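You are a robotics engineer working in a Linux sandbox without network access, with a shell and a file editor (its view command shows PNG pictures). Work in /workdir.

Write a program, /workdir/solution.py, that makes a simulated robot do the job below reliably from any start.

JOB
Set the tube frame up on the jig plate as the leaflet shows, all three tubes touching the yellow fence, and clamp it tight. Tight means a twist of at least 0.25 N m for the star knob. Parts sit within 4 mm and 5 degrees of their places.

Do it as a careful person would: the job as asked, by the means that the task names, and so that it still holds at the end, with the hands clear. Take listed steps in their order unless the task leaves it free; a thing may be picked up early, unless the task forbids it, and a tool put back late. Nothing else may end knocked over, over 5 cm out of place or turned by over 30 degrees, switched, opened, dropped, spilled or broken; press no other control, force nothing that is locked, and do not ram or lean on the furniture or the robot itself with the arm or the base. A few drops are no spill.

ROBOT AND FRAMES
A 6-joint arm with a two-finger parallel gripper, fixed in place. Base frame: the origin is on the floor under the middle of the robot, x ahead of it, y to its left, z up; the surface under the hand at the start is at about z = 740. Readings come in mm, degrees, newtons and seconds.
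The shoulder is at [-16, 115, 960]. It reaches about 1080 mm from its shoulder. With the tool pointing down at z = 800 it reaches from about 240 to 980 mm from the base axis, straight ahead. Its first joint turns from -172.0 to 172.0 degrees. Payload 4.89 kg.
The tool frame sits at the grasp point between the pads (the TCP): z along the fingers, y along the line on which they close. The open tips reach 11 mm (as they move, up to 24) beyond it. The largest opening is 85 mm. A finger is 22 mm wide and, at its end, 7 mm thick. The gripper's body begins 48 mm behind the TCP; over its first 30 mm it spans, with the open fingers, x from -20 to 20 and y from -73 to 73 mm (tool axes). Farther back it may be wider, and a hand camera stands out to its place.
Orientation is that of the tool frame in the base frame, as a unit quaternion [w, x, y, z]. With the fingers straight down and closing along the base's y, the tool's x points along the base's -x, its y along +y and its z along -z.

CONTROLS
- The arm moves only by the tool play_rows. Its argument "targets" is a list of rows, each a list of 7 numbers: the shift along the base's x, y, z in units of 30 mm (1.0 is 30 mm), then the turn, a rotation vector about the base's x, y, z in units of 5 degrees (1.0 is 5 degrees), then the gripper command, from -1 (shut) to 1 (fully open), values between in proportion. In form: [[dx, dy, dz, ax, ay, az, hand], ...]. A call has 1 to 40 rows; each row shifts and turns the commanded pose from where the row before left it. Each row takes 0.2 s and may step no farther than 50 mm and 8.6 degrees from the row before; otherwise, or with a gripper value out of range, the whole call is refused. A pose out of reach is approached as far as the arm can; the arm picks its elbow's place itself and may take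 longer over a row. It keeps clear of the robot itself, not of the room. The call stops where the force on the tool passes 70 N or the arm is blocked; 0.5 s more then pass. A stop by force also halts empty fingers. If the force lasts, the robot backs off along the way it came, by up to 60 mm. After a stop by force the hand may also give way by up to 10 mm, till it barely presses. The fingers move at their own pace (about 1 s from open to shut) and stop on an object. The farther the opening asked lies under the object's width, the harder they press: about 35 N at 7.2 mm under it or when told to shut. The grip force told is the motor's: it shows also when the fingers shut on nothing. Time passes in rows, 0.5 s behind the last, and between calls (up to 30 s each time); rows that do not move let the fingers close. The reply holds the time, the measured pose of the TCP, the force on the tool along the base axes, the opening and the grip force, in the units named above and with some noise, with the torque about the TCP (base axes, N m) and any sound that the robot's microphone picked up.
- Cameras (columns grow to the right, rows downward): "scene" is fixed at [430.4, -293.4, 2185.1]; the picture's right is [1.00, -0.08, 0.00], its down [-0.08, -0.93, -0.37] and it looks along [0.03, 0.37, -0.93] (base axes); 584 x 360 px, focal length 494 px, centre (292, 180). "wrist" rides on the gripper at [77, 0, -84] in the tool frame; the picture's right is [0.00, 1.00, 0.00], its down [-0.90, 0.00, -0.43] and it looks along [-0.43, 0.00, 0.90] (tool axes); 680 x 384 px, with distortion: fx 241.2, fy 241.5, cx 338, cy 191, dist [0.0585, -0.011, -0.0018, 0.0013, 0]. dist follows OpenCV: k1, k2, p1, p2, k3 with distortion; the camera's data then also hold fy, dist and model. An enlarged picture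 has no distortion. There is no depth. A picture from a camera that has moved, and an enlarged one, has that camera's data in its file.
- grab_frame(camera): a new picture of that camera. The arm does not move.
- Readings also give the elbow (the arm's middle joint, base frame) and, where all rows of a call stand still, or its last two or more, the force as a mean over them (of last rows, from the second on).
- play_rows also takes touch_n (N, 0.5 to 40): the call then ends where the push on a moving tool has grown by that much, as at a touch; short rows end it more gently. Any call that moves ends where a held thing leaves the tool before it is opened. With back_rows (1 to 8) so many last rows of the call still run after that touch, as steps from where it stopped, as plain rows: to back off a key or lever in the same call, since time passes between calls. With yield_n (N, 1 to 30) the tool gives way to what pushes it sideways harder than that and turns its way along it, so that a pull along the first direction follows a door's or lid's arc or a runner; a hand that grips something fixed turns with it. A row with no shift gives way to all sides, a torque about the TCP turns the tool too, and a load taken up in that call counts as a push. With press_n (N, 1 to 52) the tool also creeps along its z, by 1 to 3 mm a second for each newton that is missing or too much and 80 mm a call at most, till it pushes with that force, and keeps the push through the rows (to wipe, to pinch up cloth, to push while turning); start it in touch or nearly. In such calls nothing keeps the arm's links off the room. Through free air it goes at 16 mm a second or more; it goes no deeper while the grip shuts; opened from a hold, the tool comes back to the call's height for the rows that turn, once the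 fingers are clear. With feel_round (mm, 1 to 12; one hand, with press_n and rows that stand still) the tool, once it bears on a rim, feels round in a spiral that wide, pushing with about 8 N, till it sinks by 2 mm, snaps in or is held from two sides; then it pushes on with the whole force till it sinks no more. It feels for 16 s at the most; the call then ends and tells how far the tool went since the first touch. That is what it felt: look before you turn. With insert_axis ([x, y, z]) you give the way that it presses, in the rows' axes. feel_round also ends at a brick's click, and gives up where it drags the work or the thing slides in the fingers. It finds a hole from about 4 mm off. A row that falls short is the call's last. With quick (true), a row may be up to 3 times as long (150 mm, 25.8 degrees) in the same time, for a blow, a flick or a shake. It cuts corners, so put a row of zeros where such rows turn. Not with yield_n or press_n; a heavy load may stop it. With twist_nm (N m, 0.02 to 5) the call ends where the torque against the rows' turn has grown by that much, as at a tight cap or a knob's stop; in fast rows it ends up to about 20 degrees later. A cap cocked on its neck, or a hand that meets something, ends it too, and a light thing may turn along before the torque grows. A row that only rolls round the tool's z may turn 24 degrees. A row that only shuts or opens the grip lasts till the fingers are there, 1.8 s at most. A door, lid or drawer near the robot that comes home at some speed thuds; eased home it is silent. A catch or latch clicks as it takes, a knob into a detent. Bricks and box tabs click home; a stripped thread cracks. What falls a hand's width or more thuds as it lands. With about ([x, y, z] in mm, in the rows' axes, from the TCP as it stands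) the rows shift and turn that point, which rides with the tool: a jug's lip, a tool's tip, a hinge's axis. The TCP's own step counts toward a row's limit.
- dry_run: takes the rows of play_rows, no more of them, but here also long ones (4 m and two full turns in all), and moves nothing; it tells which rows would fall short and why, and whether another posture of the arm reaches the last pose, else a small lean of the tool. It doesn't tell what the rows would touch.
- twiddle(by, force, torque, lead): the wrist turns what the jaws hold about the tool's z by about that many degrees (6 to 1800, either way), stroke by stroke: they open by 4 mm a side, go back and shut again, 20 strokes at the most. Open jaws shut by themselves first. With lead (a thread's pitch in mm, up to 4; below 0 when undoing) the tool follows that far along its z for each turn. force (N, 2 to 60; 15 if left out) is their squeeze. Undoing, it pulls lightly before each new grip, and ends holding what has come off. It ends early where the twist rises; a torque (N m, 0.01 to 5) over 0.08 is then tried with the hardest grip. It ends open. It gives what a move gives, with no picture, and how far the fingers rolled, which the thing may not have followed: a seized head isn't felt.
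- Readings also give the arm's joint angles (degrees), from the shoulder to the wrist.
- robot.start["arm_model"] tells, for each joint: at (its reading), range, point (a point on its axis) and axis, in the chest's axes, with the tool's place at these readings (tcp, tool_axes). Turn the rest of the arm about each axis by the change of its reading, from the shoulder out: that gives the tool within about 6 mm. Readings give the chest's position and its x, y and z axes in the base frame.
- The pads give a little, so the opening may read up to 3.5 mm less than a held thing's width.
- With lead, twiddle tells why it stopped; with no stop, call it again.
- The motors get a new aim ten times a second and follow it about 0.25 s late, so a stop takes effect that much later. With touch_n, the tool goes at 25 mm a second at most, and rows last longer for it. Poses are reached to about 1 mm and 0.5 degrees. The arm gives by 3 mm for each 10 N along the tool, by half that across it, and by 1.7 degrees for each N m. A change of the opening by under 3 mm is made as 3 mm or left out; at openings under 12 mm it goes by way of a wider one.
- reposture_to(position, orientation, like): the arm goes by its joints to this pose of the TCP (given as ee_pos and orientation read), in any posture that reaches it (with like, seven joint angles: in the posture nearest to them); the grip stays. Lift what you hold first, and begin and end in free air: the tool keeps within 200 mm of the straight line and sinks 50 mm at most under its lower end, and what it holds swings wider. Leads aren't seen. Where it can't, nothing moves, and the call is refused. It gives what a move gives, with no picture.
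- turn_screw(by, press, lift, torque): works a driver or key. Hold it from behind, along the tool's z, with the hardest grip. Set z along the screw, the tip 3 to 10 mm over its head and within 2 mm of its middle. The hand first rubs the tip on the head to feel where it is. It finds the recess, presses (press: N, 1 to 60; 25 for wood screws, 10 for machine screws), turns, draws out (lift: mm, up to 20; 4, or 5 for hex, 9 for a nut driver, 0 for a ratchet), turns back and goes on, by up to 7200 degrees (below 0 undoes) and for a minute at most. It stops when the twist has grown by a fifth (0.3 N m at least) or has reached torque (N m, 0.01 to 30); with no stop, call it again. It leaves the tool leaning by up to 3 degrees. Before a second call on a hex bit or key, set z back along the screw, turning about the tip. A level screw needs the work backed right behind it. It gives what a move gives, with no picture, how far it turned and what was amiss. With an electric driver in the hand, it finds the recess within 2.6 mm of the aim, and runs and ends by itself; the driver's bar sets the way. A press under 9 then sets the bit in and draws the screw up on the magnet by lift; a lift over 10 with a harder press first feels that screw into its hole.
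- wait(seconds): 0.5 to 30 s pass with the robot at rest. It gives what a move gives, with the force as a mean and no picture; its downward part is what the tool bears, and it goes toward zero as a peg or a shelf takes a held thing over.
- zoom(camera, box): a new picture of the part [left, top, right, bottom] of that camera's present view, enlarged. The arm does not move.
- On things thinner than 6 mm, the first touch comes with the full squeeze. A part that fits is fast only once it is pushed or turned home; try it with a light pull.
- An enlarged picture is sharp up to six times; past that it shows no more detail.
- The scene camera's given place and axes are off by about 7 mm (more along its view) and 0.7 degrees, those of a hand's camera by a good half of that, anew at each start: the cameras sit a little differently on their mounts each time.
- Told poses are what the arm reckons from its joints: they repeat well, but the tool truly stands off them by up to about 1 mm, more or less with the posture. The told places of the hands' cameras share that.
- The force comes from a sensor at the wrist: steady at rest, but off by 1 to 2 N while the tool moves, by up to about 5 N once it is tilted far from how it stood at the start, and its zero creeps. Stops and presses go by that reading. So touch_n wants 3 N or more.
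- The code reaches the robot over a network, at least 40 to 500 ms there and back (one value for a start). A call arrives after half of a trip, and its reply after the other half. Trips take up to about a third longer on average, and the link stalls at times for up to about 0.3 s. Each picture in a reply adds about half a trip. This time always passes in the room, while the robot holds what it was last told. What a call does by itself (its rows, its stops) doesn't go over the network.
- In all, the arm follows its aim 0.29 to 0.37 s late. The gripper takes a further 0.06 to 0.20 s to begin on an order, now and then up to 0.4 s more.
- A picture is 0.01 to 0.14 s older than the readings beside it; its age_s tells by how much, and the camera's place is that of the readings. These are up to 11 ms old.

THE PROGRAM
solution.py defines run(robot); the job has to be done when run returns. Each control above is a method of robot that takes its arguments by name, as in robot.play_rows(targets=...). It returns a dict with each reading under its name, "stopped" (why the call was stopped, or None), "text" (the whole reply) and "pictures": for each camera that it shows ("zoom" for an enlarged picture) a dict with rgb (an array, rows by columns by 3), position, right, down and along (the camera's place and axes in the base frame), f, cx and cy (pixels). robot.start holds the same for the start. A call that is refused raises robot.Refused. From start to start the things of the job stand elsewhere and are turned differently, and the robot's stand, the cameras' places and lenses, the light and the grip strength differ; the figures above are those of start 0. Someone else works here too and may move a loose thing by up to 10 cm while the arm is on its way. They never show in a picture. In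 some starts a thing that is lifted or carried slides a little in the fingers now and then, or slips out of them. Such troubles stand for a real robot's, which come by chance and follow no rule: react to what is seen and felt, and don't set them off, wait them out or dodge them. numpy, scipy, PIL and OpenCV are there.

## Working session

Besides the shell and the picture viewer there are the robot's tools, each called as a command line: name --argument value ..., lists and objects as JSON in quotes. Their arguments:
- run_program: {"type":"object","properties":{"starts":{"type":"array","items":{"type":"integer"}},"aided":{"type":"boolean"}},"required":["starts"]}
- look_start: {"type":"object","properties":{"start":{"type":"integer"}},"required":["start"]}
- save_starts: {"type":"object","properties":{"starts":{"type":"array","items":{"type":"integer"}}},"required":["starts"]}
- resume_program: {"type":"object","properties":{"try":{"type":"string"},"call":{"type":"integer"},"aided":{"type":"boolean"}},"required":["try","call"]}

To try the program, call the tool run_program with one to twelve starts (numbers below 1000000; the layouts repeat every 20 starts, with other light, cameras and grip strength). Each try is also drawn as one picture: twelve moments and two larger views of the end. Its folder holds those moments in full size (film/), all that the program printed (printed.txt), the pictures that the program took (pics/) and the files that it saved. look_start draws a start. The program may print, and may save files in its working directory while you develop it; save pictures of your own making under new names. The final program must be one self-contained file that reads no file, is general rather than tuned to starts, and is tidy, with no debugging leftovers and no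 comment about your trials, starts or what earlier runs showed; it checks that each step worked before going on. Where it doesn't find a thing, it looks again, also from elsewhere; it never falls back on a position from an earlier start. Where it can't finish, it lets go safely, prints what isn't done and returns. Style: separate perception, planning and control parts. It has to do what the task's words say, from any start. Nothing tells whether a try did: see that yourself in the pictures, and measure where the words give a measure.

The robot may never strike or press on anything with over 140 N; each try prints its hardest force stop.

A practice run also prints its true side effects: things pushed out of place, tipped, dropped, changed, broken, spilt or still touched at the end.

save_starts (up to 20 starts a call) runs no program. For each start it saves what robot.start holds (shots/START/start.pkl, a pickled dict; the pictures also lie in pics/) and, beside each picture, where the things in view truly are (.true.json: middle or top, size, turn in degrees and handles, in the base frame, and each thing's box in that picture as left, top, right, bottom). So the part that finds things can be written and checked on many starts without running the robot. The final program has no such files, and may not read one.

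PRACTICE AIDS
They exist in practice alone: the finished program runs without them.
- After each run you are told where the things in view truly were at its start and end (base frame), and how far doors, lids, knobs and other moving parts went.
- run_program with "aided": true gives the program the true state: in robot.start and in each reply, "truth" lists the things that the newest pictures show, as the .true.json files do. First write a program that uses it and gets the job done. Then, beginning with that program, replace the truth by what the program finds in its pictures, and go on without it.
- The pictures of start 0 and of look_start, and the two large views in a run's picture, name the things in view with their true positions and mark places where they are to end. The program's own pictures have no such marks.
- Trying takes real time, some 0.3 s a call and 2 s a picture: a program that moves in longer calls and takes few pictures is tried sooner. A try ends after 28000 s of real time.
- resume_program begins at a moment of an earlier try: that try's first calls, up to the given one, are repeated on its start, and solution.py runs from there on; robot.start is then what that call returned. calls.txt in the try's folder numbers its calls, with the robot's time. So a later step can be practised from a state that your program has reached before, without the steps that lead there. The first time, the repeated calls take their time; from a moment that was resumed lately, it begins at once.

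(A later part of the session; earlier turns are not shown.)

```bash
cd /workdir/dev; ls; cat cfg.json; wc -l p*.py; pgrep -af sim.py; grep -E 'FAIL|!' /tmp/simA/s*.txt | head; cat mk.sh; cat sumr.sh
```

```text
a.pkl
b.pkl
bench0.pkl
bench1.pkl
bench10.pkl
bench11.pkl
bench12.pkl
bench13.pkl
bench14.pkl
bench15.pkl
bench16.pkl
bench17.pkl
bench18.pkl
bench19.pkl
bench2.pkl
bench3.pkl
bench4.pkl
bench5.pkl
bench7.pkl
bench8.pkl
bench9.pkl
cal0.py
cfg.json
common.py
core.py
data.py
dev_tail.py
gaps.py
job0.py
job1.py
job2.py
job3.py
job4.py
lay.py
lib0.py
m1.py
m2.py
mk.sh
o1.txt
o2.txt
old1
old2
p0_head.py
p1_view.py
p2_parts.py
p3_plan.py
p3b_plan.py
p4_arm.py
p5_job.py
resume.txt
s0a.txt
s1a.txt
s2a.txt
show.py
show2.py
sim.py
simv.py
sumr.sh
t1.py
t10.py
t11.py
t12.py
t13.py
t13.txt
t14.py
t15.py
t2.py
t3.py
t4.py
t5.py
t6.py
t7.py
t8.py
t9.py
why.py
x0.npy
{}
   356 p0_head.py
   203 p1_view.py
   578 p2_parts.py
    61 p3_plan.py
   398 p3b_plan.py
   180 p4_arm.py
   460 p5_job.py
  2236 total
5070 sh -c python3 sim.py 1 30 130 > s1.txt 2>&1; python3 sim.py 2 33 100 > s2.txt 2>&1; python3 sim.py 0 12 200 > s0.txt 2>&1
1 36 FAIL 25s move:stop pin[428, -48]t90>t90 move:stop pin[-201, -57]t90>t0 move:stop pin[320, -100]t90>t0 NONE:clamp bar[429, 145]t0
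1 75 FAIL 10s NONE:star knob[283, 261]t180
1 85 ok 18s stop pin[218, 316]t0!V1 move:stop pin[301, 33]t90>t0 move:star knob[461, -154]t180>t90 move:star knob[380, -100]t90>t0
cd /workdir/dev
cat p0_head.py p1_view.py p2_parts.py p3_plan.py p3b_plan.py p4_arm.py p5_job.py > core.py
if [ "$1" = final ]; then cp core.py ../solution.py; else cat core.py dev_tail.py > ../solution.py; fi
cd ..; python3 -c "import solution"
# sumr.sh RUN : troubles and last review of each try
for d in /workdir/runs/$1_start*; do echo "--- $(basename $d) $(grep -c '^.*feel_round' $d/log.txt) feel_round; $(grep -E 'PRINT' $d/log.txt | cut -c1-150)"; grep -E "TROUBLE|INJECTED|NONE|shove|Traceback" $d/log.txt | sed 's/the held thing left the tool.*|\( [a-z ]*width\)/slip\1/; s/ yaw.*//' | cut -c1-150 | head -${2:-12}; done
```

```bash
cd /workdir/dev; cat p0_head.py p1_view.py
```

```text
"""Set a tube frame up on a jig plate and clamp it.

The leaflet's steps: four stop pins into the plate, two long tubes against pins and
fence, the short tube between them along the fence, the clamp bar over the stud, the
star knob screwed down on it.

Parts of this file: geometry, perception, planning, control, the job.
Lengths are in mm, angles in degrees, forces in N.  The jig frame has its origin at the
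foot of the stud, x away from the fence, z up.
"""
from dataclasses import dataclass, replace
from functools import lru_cache
from itertools import islice, product
from typing import Callable

import cv2
import numpy as np
from scipy import ndimage
from scipy.optimize import least_squares
from scipy.spatial.transform import Rotation

# ======================================================================================
# Geometry
# ======================================================================================

TABLE_Z_GUESS = 740.0
PLATE_HEIGHT = 24.0
PLATE_X, PLATE_Y = (-160.0, 110.0), (-125.0, 125.0)
FENCE_X, FENCE_Y, FENCE_HEIGHT = (-157.0, -137.0), (-110.0, 110.0), 12.0
HOLE_RADIUS = 8.0
HOLES = np.array([[x, y, 0.0] for x in (-75, -25, 25, 75) for y in (-100, -50, 0, 50, 100)])
STUD_HEIGHT = 56.0
RACK_X, RACK_Y, RACK_HEIGHT = (167.0, 213.0), (-115.0, 115.0), 22.0
BENCH_X, BENCH_Y = (-660.0, 620.0), (-300.0, 420.0)
LEAFLET_WIDTH, LEAFLET_LEAN = 420.0, 30.0

PIN_RADIUS, PIN_HEAD, PIN_SHANK = 12.5, 24.0, 14.0
TUBE_SIDE, LONG_TUBE_LENGTH, SHORT_TUBE_LENGTH = 30.0, 200.0, 113.0
BAR_LENGTH, BAR_WIDTH, BAR_HEIGHT = 170.0, 25.0, 14.0
KNOB_FLATS, KNOB_STAR, KNOB_HUB = 37.0, 15.0, 16.0
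THREAD_PITCH = 1.5

CAMERA_IN_TOOL = np.array([77.0, 0.0, -84.0])
FORWARD, LEFT, UP = np.eye(3)
NOUGHT = np.zeros(3)


def rotation(vector):
    """The matrix of a rotation vector."""
    return cv2.Rodrigues(np.radians(np.asarray(vector, float)))[0]


def turn(axis, degrees):
    """The matrix of a rotation about a unit vector."""
    return rotation(axis * degrees)


def rotation_vector(matrix):
    return Rotation.from_matrix(matrix).as_rotvec(degrees=True)


def wrap(angle, period=360.0):
    return (angle + period / 2) % period - period / 2


def bearing(vector):
    return float(np.degrees(np.arctan2(vector[1], vector[0])))


def heading(yaw):
    return np.array([np.cos(np.radians(yaw)), np.sin(np.radians(yaw)), 0.0])


def ring(count):
    """Unit vectors round the z axis."""
    angles = np.linspace(0, 2 * np.pi, count, endpoint=False)
    return np.stack([np.cos(angles), np.sin(angles), np.zeros(count)], axis=1)


def tool_down(yaw, lean=0.0):
    """Tool axes, fingers down, camera on the side opposite to `yaw`.

    A positive lean swings the fingers towards the camera's side.
    """
    return turn(UP, yaw) @ np.diag([-1.0, 1.0, -1.0]) @ turn(LEFT, lean)


@dataclass
class Pose:
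    """A rigid placement: position p and axes R (columns)."""
    p: np.ndarray
    R: np.ndarray

    @staticmethod
    def flat(position, yaw=0.0):
        return Pose(np.array(position, float), turn(UP, yaw))

    @property
    def yaw(self):
        return bearing(self.R[:, 0])

    def apply(self, points):
        return np.asarray(points, float) @ self.R.T + self.p

    def local(self, points):
        return (np.asarray(points, float) - self.p) @ self.R

    def inverse(self):
        return Pose(-self.R.T @ self.p, self.R.T)

    def shifted(self, shift):
        return Pose(self.p + shift, self.R)

    def __matmul__(self, other):
        return Pose(self.apply(other.p), self.R @ other.R)


def distance(one, other):
    return float(np.linalg.norm(one.p - other.p))


def angle_between(one, other):
    """The angle between two unit vectors."""
    return float(np.degrees(np.arccos(np.clip(one @ other, -1, 1))))


@dataclass
class Solid:
    """A box whose edges along z are rounded off: a cylinder if it has no flats."""
    pose: Pose
    half: np.ndarray
    radius: float = 0.0

    @staticmethod
    def box(x, y, z):
        spans = np.array([x, y, z], float)
        return Solid(Pose.flat(spans.mean(axis=1)), np.abs(spans[:, 1] - spans[:, 0]) / 2)

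    @staticmethod
    def cylinder(radius, z):
        return Solid(Pose.flat([0, 0, np.mean(z)]), np.array([0, 0, abs(z[1] - z[0]) / 2]), radius)

    def placed(self, pose):
        return Solid(pose @ self.pose, self.half, self.radius)

    def grown(self, margins):
        return Solid(self.pose, self.half + margins, self.radius)

    def distance(self, points):
        """Signed distance from the surface, negative inside."""
        q = np.abs(self.pose.local(points)) - self.half
        x, y, top = q[..., 0], q[..., 1], q[..., 2]
        side = np.hypot(np.maximum(x, 0), np.maximum(y, 0)) + np.minimum(np.maximum(x, y), 0) - self.radius
        return np.hypot(np.maximum(side, 0), np.maximum(top, 0)) + np.minimum(np.maximum(side, top), 0)

    def skin(self, spacing):
        """Points all over the surface."""
        reach = self.half + [self.radius, self.radius, 0]
        grid = np.array(list(product(*(np.linspace(-r, r, int(np.ceil(2 * r / spacing)) + 1) for r in reach))))
        grid = grid[np.any(np.isclose(np.abs(grid), reach), axis=1)]
        if self.radius:
            grid[:, :2] *= np.minimum(1, self.radius / np.maximum(np.hypot(grid[:, 0], grid[:, 1]), 1e-6))[:, None]
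        return self.pose.apply(grid)


def clearance(points, solids):
    """Each point's distance from the nearest solid."""
    return np.min([solid.distance(points) for solid in solids] or [np.full(points.shape[:-1], np.inf)], axis=0)


def tip_reach(opening):
    """How far the finger tips reach beyond the TCP."""
    return float(np.interp(opening, [0, 25, 37, 45, 55, 70, 85], [24, 23.8, 23, 22, 20.2, 16.5, 11]))


def finger_solids(opening):
    """Pads, their backs and the knuckles, in the tool frame."""
    tip, face = tip_reach(opening), opening / 2
    return [Solid.box((-half_width, half_width), (side * (face + inner), side * (face + outer)), (tip - top, tip - bottom))
            for half_width, inner, outer, bottom, top in ((11, 0, 7, 0, 38), (8, 7, 13.2, 6, 43), (14, 0, 13, 38, 62),
                                                          (11, 13, 33, 44, 62))
            for side in (-1, 1)]


def palm_solids():
    """Linkage, housing, camera and wrist flange, in the tool frame."""
    return [Solid.box((-19, 19), (-70, 70), (-95, -46)), Solid.box((-55, 0), (-20, 20), (-122, -84)),
            Solid.box((30, 100), (-20, 20), (-125, -82)), Solid.cylinder(42, (-200, -90))]


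def jig_solids():
    """Plate, fence, stud and pin rack, in the jig frame."""
    table = -PLATE_HEIGHT
    return [Solid.box(PLATE_X, PLATE_Y, (table, 0)), Solid.box(FENCE_X, FENCE_Y, (0, FENCE_HEIGHT)),
            Solid.cylinder(10, (0, 8)), Solid.cylinder(5, (0, STUD_HEIGHT)),
            Solid.box(RACK_X, RACK_Y, (table, table + RACK_HEIGHT)), Solid.box((178, 202), (-138, 138), (table, table + 6))]


def leaflet_solids():
    """The leaning board and its prop; the origin is the middle of its lower edge, y points behind it."""
    x = (-LEAFLET_WIDTH / 2 - 3, LEAFLET_WIDTH / 2 + 3)
    board = Solid.box(x, (0, 25), (0, 310)).placed(Pose(NOUGHT, turn(FORWARD, -LEAFLET_LEAN)))
    return [board, Solid.box(x, (40, 195), (0, 65)), Solid.box(x, (90, 190), (0, 150)), Solid.box(x, (140, 180), (0, 240))]


@dataclass(eq=False)
class Shape:
    """A kind of part, centred on the piece of it that is gripped.

    `hulls` are the corners of the convex pieces whose outline stands out in a picture.  `tint`
    combines the colour channels so that the part is brighter than what is round it; blur makes it
    look smaller there by `shrinkage` pixels.  `rests` are the ways in which it can lie (axes,
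    height of its centre), the proper one first.  `size` is that of the gripped piece.
    """
    name: str
    count: int
    solids: list
    hulls: list
    tint: Callable
    shrinkage: float
    rests: list
    size: tuple
    is_round: bool = False

    @property
    def length(self):
        return max(self.size)

    @property
    def outline_height(self):
        return self.hulls[0][:, 2].mean()


def redness(red, green, _blue):
    return red - 1.3 * green


def blueness(red, _green, blue):
    return blue - red


def steeliness(_red, _green, blue):
    return blue


def blackness(red, green, blue):
    return -0.5 * green - 1.7 * np.abs(red - 0.9 * blue) * np.sqrt(green.mean() / (green + 10))


def beam_shape(name, count, length, width, height, tint, shrinkage, outline_levels):
    hull = np.array(list(product((-length / 2, length / 2), (-width / 2, width / 2), outline_levels)))
    rests = [(np.eye(3), height / 2)] + [(turn(FORWARD, 90), width / 2)] * (width != height)
    body = Solid.box((-length / 2, length / 2), (-width / 2, width / 2), (-height / 2, height / 2))
    return Shape(name, count, [body], [hull], tint, shrinkage, rests, (length, width, height))


def pin_shape():
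    half, chamfer = PIN_HEAD / 2, 2.0
    hull = np.concatenate([ring(48) * radius + UP * z for radius, z in
                           ((PIN_RADIUS, -half), (PIN_RADIUS, half - chamfer), (PIN_RADIUS - chamfer, half))])
    solids = [Solid.cylinder(PIN_RADIUS, (-half, half)), Solid.cylinder(HOLE_RADIUS, (-half - PIN_SHANK, -half))]
    rests = [(np.eye(3), half + PIN_SHANK), (turn(LEFT, 90), PIN_RADIUS), (turn(LEFT, 180), half)]
    return Shape("stop pin", 4, solids, [hull], redness, 0.3, rests, (2 * PIN_RADIUS, 2 * PIN_RADIUS, PIN_HEAD), True)


def knob_shape():
    half = KNOB_STAR / 2
    star = ring(72) * (18.5 + 2.4 * np.cos(np.radians(6 * 5 * np.arange(72))))[:, None]
    lobes = [np.vstack([np.roll(star, 4 - 12 * k, axis=0)[:9], NOUGHT]) for k in range(6)]
    hulls = [np.concatenate([rim + UP * half, rim - UP * half]) for rim in [ring(24) * 16.4] + lobes]
    hulls.append(np.concatenate([ring(24) * 10.7 - UP * depth for depth in (half, half + KNOB_HUB)]))
    solids = [Solid.cylinder(20.5, (-half, half)), Solid.cylinder(10.7, (-half - KNOB_HUB, -half))]
    rests = [(np.eye(3), half + KNOB_HUB), (turn(LEFT, 64) @ turn(UP, 90), 19.9),
             (turn(LEFT, 90) @ turn(UP, 90), KNOB_FLATS / 2), (turn(LEFT, 180), half)]
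    return Shape("star knob", 1, solids, hulls, blackness, 0.6, rests, (42.0, KNOB_FLATS, KNOB_STAR), True)


PIN = pin_shape()
KNOB = knob_shape()
LONG_TUBE = beam_shape("long tube", 2, LONG_TUBE_LENGTH, TUBE_SIDE, TUBE_SIDE, steeliness, 0.0, [TUBE_SIDE / 2])
SHORT_TUBE = beam_shape("short tube", 1, SHORT_TUBE_LENGTH, TUBE_SIDE, TUBE_SIDE, steeliness, 0.0, [TUBE_SIDE / 2])
BAR = beam_shape("clamp bar", 1, BAR_LENGTH, BAR_WIDTH, BAR_HEIGHT, blueness, 0.0, [-BAR_HEIGHT / 2, BAR_HEIGHT / 2])
TUBES = (LONG_TUBE, SHORT_TUBE)
SHAPES = (PIN, *TUBES, BAR, KNOB)


@dataclass(eq=False)
class Part:
    """A part where it was seen; `support` (0 to 1) is the share of its outline that the pictures bear out."""
    shape: Shape
    pose: Pose
    support: float = 0.0

    @property
    def tilt(self):
        return angle_between(self.pose.R[:, 2], UP)

    def solids(self):
        return [solid.placed(self.pose) for solid in self.shape.solids]

    def blinds(self):
        """The pieces of the part that may hide some of its own outline."""
        return self.solids()[1:] if self.shape is PIN else []

    def points(self):
        return self.pose.apply(part_points(self.shape))

    def righted(self):
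        """The same part; of a beam's like faces, the one that lies uppermost is taken for its top."""
        _, width, height = self.shape.size
        rolls = (0,) if self.shape.is_round else range(0, 360, 90 if width == height else 180)
        axes = max((self.pose.R @ turn(FORWARD, roll) for roll in rolls), key=lambda axes: axes[2, 2])
        return Part(self.shape, Pose(self.pose.p, axes), self.support)


@lru_cache(maxsize=None)
def part_points(shape):
    return np.concatenate([solid.skin(7.0) for solid in shape.solids])


@dataclass(eq=False)
class Step:
    """One part of the leaflet and its place in the jig frame.

    On its way down the part may first meet something `rim` over that place.  A tube is set down
    off its place by `landing` and then pushed home; each of `pushes` is a point of its side and a
    direction.  Within `play` of its place the part counts as put on.
    """
    shape: Shape
    place: Pose
    rim: float
    landing: tuple = (0.0, 0.0, 0.0)
    pushes: tuple = ()
    play: tuple = (3.0, 3.0, 3.0)


def pin_step(x, y):
    return Step(PIN, Pose.flat([x, y, PIN_HEAD / 2]), PIN_SHANK)


def long_tube_step(side):
    y = side * (100 - PIN_RADIUS - TUBE_SIDE / 2)
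    pushes = (((FENCE_X[1] + LONG_TUBE_LENGTH, y, 0), -FORWARD), ((-42, y - side * TUBE_SIDE / 2, 0), side * LEFT))
    return Step(LONG_TUBE, Pose.flat([FENCE_X[1] + LONG_TUBE_LENGTH / 2, y, TUBE_SIDE / 2]), PIN_HEAD,
                (3.0, -2.5 * side, 0.0), pushes, (7.0, 6.0, 4.0))


SHORT_TUBE_STEP = Step(SHORT_TUBE, Pose.flat([FENCE_X[1] + TUBE_SIDE / 2, 0, TUBE_SIDE / 2], 90), TUBE_SIDE,
                       (3.5, 0.0, 0.0), (((FENCE_X[1] + TUBE_SIDE, 0, 0), -FORWARD),), (7.0, 4.0, 4.0))
BAR_STEP = Step(BAR, Pose.flat([0, 0, TUBE_SIDE + BAR_HEIGHT / 2], 90), STUD_HEIGHT - TUBE_SIDE)
KNOB_STEP = Step(KNOB, Pose.flat([0, 0, TUBE_SIDE + BAR_HEIGHT + KNOB_HUB + KNOB_STAR / 2]),
                 STUD_HEIGHT - TUBE_SIDE - BAR_HEIGHT, play=(2.5, 2.5, 12.0))
STEPS = ([pin_step(x, y) for y in (100, -100) for x in (-75, 25)]
         + [long_tube_step(1), long_tube_step(-1), SHORT_TUBE_STEP, BAR_STEP, KNOB_STEP])


# ======================================================================================
# Perception: pictures
# ======================================================================================

class View:
    """A picture and the camera that took it.

    `mount` corrects the told camera: shift and rotation vector in the camera's own axes.
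    `screens` are solids that may stand in the way of the camera.
    """

    def __init__(self, picture, mount=np.zeros(6), screens=()):
        self.screens = list(screens)
        self.rgb = np.asarray(picture["rgb"], np.float32)
        axes = np.array([picture["right"], picture["down"], picture["along"]], float).T
        self.told = Pose(np.array(picture["position"], float), Rotation.from_matrix(axes).as_matrix())
        self.f = float(picture["f"])
        self.centre = np.array([picture["cx"], picture["cy"]], float)
        if "dist" in picture:
            lens = np.array([[self.f, 0, self.centre[0]],
                             [0, picture.get("fy", self.f), self.centre[1]], [0, 0, 1.0]])
            ideal = lens.copy()
            ideal[1, 1] = self.f
            self.rgb = cv2.undistort(self.rgb, lens, np.array(picture["dist"], float), None, ideal)
        self.tints = {}
        self.remount(mount)

    def remount(self, mount):
        self.camera = self.told @ Pose(np.asarray(mount[:3]), rotation(mount[3:6]))

    def project(self, points):
        q = self.camera.local(points)
        return q[..., :2] / np.maximum(q[..., 2:], 1e-3) * self.f + self.centre

    def on_level(self, pixels, z):
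        """Where the rays through these pixels meet the level plane at height z."""
        flat = (np.asarray(pixels, float) - self.centre) / self.f
        rays = np.concatenate([flat, np.ones(flat.shape[:-1] + (1,))], axis=-1) @ self.camera.R.T
        return self.camera.p + rays * ((z - self.camera.p[2]) / np.minimum(rays[..., 2:], -1e-3))

    def contains(self, points, border=2):
        uv = self.project(points)
        height, width = self.rgb.shape[:2]
        return ((uv[..., 0] >= border) & (uv[..., 0] < width - border)
                & (uv[..., 1] >= border) & (uv[..., 1] < height - border))

    def read(self, pixels, image):
        """Values of a map of the picture's size at these pixels; NaN outside of it."""
        grid = np.clip(pixels, -1e4, 1e4).astype(np.float32).reshape(-1, pixels.shape[-2], 2)
        values = cv2.remap(image, grid[..., 0], grid[..., 1], cv2.INTER_LINEAR, borderValue=(np.nan,) * 4)
        return values.reshape(pixels.shape[:-1] + image.shape[2:])

    def sample(self, points, image=None):
        """Values of the picture, or of a map of its size, at 3D points."""
        return self.read(self.project(points), self.rgb if image is None else image)

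    def shows(self, points, solids=()):
        """Whether each point is in the picture, with no screen and none of the solids before it."""
        shares = np.concatenate([np.linspace(0.02, 0.2, 10), np.linspace(0.24, 0.92, 18)])
        rays = points[:, None] + (self.camera.p - points)[:, None] * shares[None, :, None]
        return self.contains(points) & (clearance(rays, self.screens + list(solids)).min(axis=1) > -1.0)

    def mm_per_pixel(self, points):
        return self.camera.local(points)[..., 2] / self.f

    def tinted(self, tint):
        """A tint's map, scaled so that the brightness of the picture does not matter."""
        if tint not in self.tints:
            self.tints[tint] = tint(*cv2.split(self.rgb)) / max(float(self.rgb.mean()), 40.0)
        return self.tints[tint]


def hsv_of(rgb):
    """Hue (degrees), saturation and value (0 to 1)."""
    hsv = cv2.cvtColor(np.nan_to_num(rgb).astype(np.float32) / 255, cv2.COLOR_RGB2HSV)
    return hsv[..., 0], hsv[..., 1], hsv[..., 2]


def blobs(mask, least):
    """Pixel coordinates (column, row) of each connected region with at least so many pixels."""
    count, labels, stats, _ = cv2.connectedComponentsWithStats(mask.astype(np.uint8))
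    return [np.argwhere(labels == k)[:, ::-1].astype(float)
            for k in range(1, count) if stats[k, cv2.CC_STAT_AREA] >= least]


def bounding_rectangle(points):
    """Centre, length, width and direction of the smallest rectangle round level points."""
    centre, (a, b), angle = cv2.minAreaRect(points[:, :2].astype(np.float32))
    return np.array(centre), max(a, b), min(a, b), angle if a >= b else angle + 90


def disc(radius):
    size = 2 * int(round(radius)) + 1
    return cv2.getStructuringElement(cv2.MORPH_ELLIPSE, (size, size))


# ======================================================================================
# Perception: the jig
# ======================================================================================

def find_jig_roughly(view, plate_z):
    """The jig frame from its yellow fence and the grey plate beside it, or None."""
    hue, saturation, value = hsv_of(view.rgb)
    yellowish = (hue > 33) & (hue < 64) & (value > 0.3)
    grey = (((saturation < 0.25) | (np.abs(hue - 215) < 45)) & (value < 0.62)).astype(np.float32)
    patch = np.stack(np.meshgrid(np.linspace(-110, 90, 12), np.linspace(-100, 100, 12), [0.0]), -1).reshape(-1, 3)
    best, best_score = None, 0.0
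    for least in np.arange(0.4, 0.81, 0.05):
        yellow = cv2.morphologyEx((yellowish & (saturation > least)).astype(np.uint8), cv2.MORPH_CLOSE, disc(3))
        for pixels in blobs(yellow, 40):
            centre, length, width, direction = bounding_rectangle(view.on_level(pixels, plate_z + FENCE_HEIGHT))
            if not (180 < length < 260 and 8 < width < 45):
                continue
            sides = [Pose.flat(np.append(centre, plate_z) - np.mean(FENCE_X) * heading(yaw), yaw)
                     for yaw in (direction + 90, direction - 90)]
            greys = [np.nan_to_num(view.sample(side.apply(patch), grey)).mean() for side in sides]
            score = max(greys) - abs(length - np.ptp(FENCE_Y)) / 100 - width / 200
            if max(greys) > max(0.6, min(greys) + 0.15) and score > best_score:
                best, best_score = sides[int(np.argmax(greys))], score
    return best


def dark_spots(view, z):
    """Centres, on the level z, of the dark spots that are about as large as a plate hole."""
    grey = view.rgb.mean(axis=2)
    dark = grey < 0.6 * cv2.medianBlur(grey.astype(np.uint8), 61)
    spots = []
    for pixels in blobs(cv2.morphologyEx(dark.astype(np.uint8), cv2.MORPH_OPEN, disc(1)), 20):
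        centre, length, width, _ = bounding_rectangle(view.on_level(pixels, z))
        if 8 < width and length < 22:
            spots.append(np.append(centre, z))
    return np.array(spots).reshape(-1, 3)


def snap_to_holes(view, jig):
    """Move a rough jig frame onto the hole pattern that the view shows, or None."""
    spots = dark_spots(view, jig.p[2])
    if len(spots) < 10:
        return None
    best, best_count = None, 9
    for yaw in jig.yaw + np.arange(-8, 8.1, 2):
        holes = Pose.flat(jig.p, yaw).apply(HOLES)
        offsets = (spots[:, None] - holes[None]).reshape(-1, 3)
        for shift in offsets[np.linalg.norm(offsets, axis=1) < 35]:
            count = np.sum(np.linalg.norm(offsets - shift, axis=1) < 7)
            if count > best_count:
                best, best_count = Pose.flat(jig.p + shift, yaw), count
    if best is None:
        return None
    distances = np.linalg.norm(spots[:, None] - best.apply(HOLES)[None], axis=2)
    spot_index, hole_index = np.nonzero(distances < 9)
    pixels = view.project(spots[spot_index])
    fit = least_squares(lambda x: (view.project(Pose.flat(x[:3], x[3]).apply(HOLES[hole_index])) - pixels).ravel(),
                        np.append(best.p, best.yaw), loss="soft_l1")
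    return Pose.flat(fit.x[:3], fit.x[3])


def fit_hole(view, centre, radius=HOLE_RADIUS, reach=5.0):
    """Centre of the dark, level hole of this radius near `centre`, or None."""
    rays = ring(48)
    design = np.column_stack([rays[:, :2], np.ones(len(rays))])
    for window in (reach, 2.0, 1.3):
        radii = np.arange(radius - window, radius + window, 0.1)
        profiles = view.sample(centre + rays[:, None] * radii[None, :, None]).mean(axis=2)
        if np.isnan(profiles).any():
            return None
        slopes = ndimage.gaussian_filter1d(profiles, 2.5, axis=1, order=1, mode="nearest")
        found = radii[slopes.argmax(axis=1)]
        solution = np.array([0.0, 0.0, radius])
        for scale in (2.0, 1.0, 0.5, 0.25, 0.25):
            weights = 1 / np.sqrt(1 + ((design @ solution - found) / scale) ** 2)
            solution = np.linalg.lstsq(design * weights[:, None], found * weights, rcond=None)[0]
        centre = centre + [solution[0], solution[1], 0.0]
    scatter = np.percentile(np.abs(design @ solution - found), 80)
    return centre if scatter < 0.5 and abs(solution[2] - radius) < 0.6 else None


def sight_holes(view, jig):
    """Jig-frame places and pixels of the plate holes that show in full."""
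    places, pixels = [], []
    for hole in HOLES:
        centre = fit_hole(view, jig.apply(hole))
        if centre is not None:
            places.append(hole)
            pixels.append(view.project(centre))
    return np.array(places).reshape(-1, 3), np.array(pixels).reshape(-1, 2)


def calibrate(sightings, jig):
    """Jig frame, camera mount and residual (pixels) from (view, places, pixels) of several poses."""
    def residuals(x):
        frame = Pose.flat(x[6:9], x[9])
        errors = [x[:3] / 10, x[3:6]]
        for view, places, pixels in sightings:
            view.remount(x[:6])
            errors.append((view.project(frame.apply(places)) - pixels).ravel())
        return np.concatenate(errors)

    fit = least_squares(residuals, np.concatenate([np.zeros(6), jig.p, [jig.yaw]]), loss="soft_l1", f_scale=0.4)
    error = float(np.median(np.abs(residuals(fit.x)[6:])))
    return Pose.flat(fit.x[6:9], fit.x[9]), fit.x[:6], error
```

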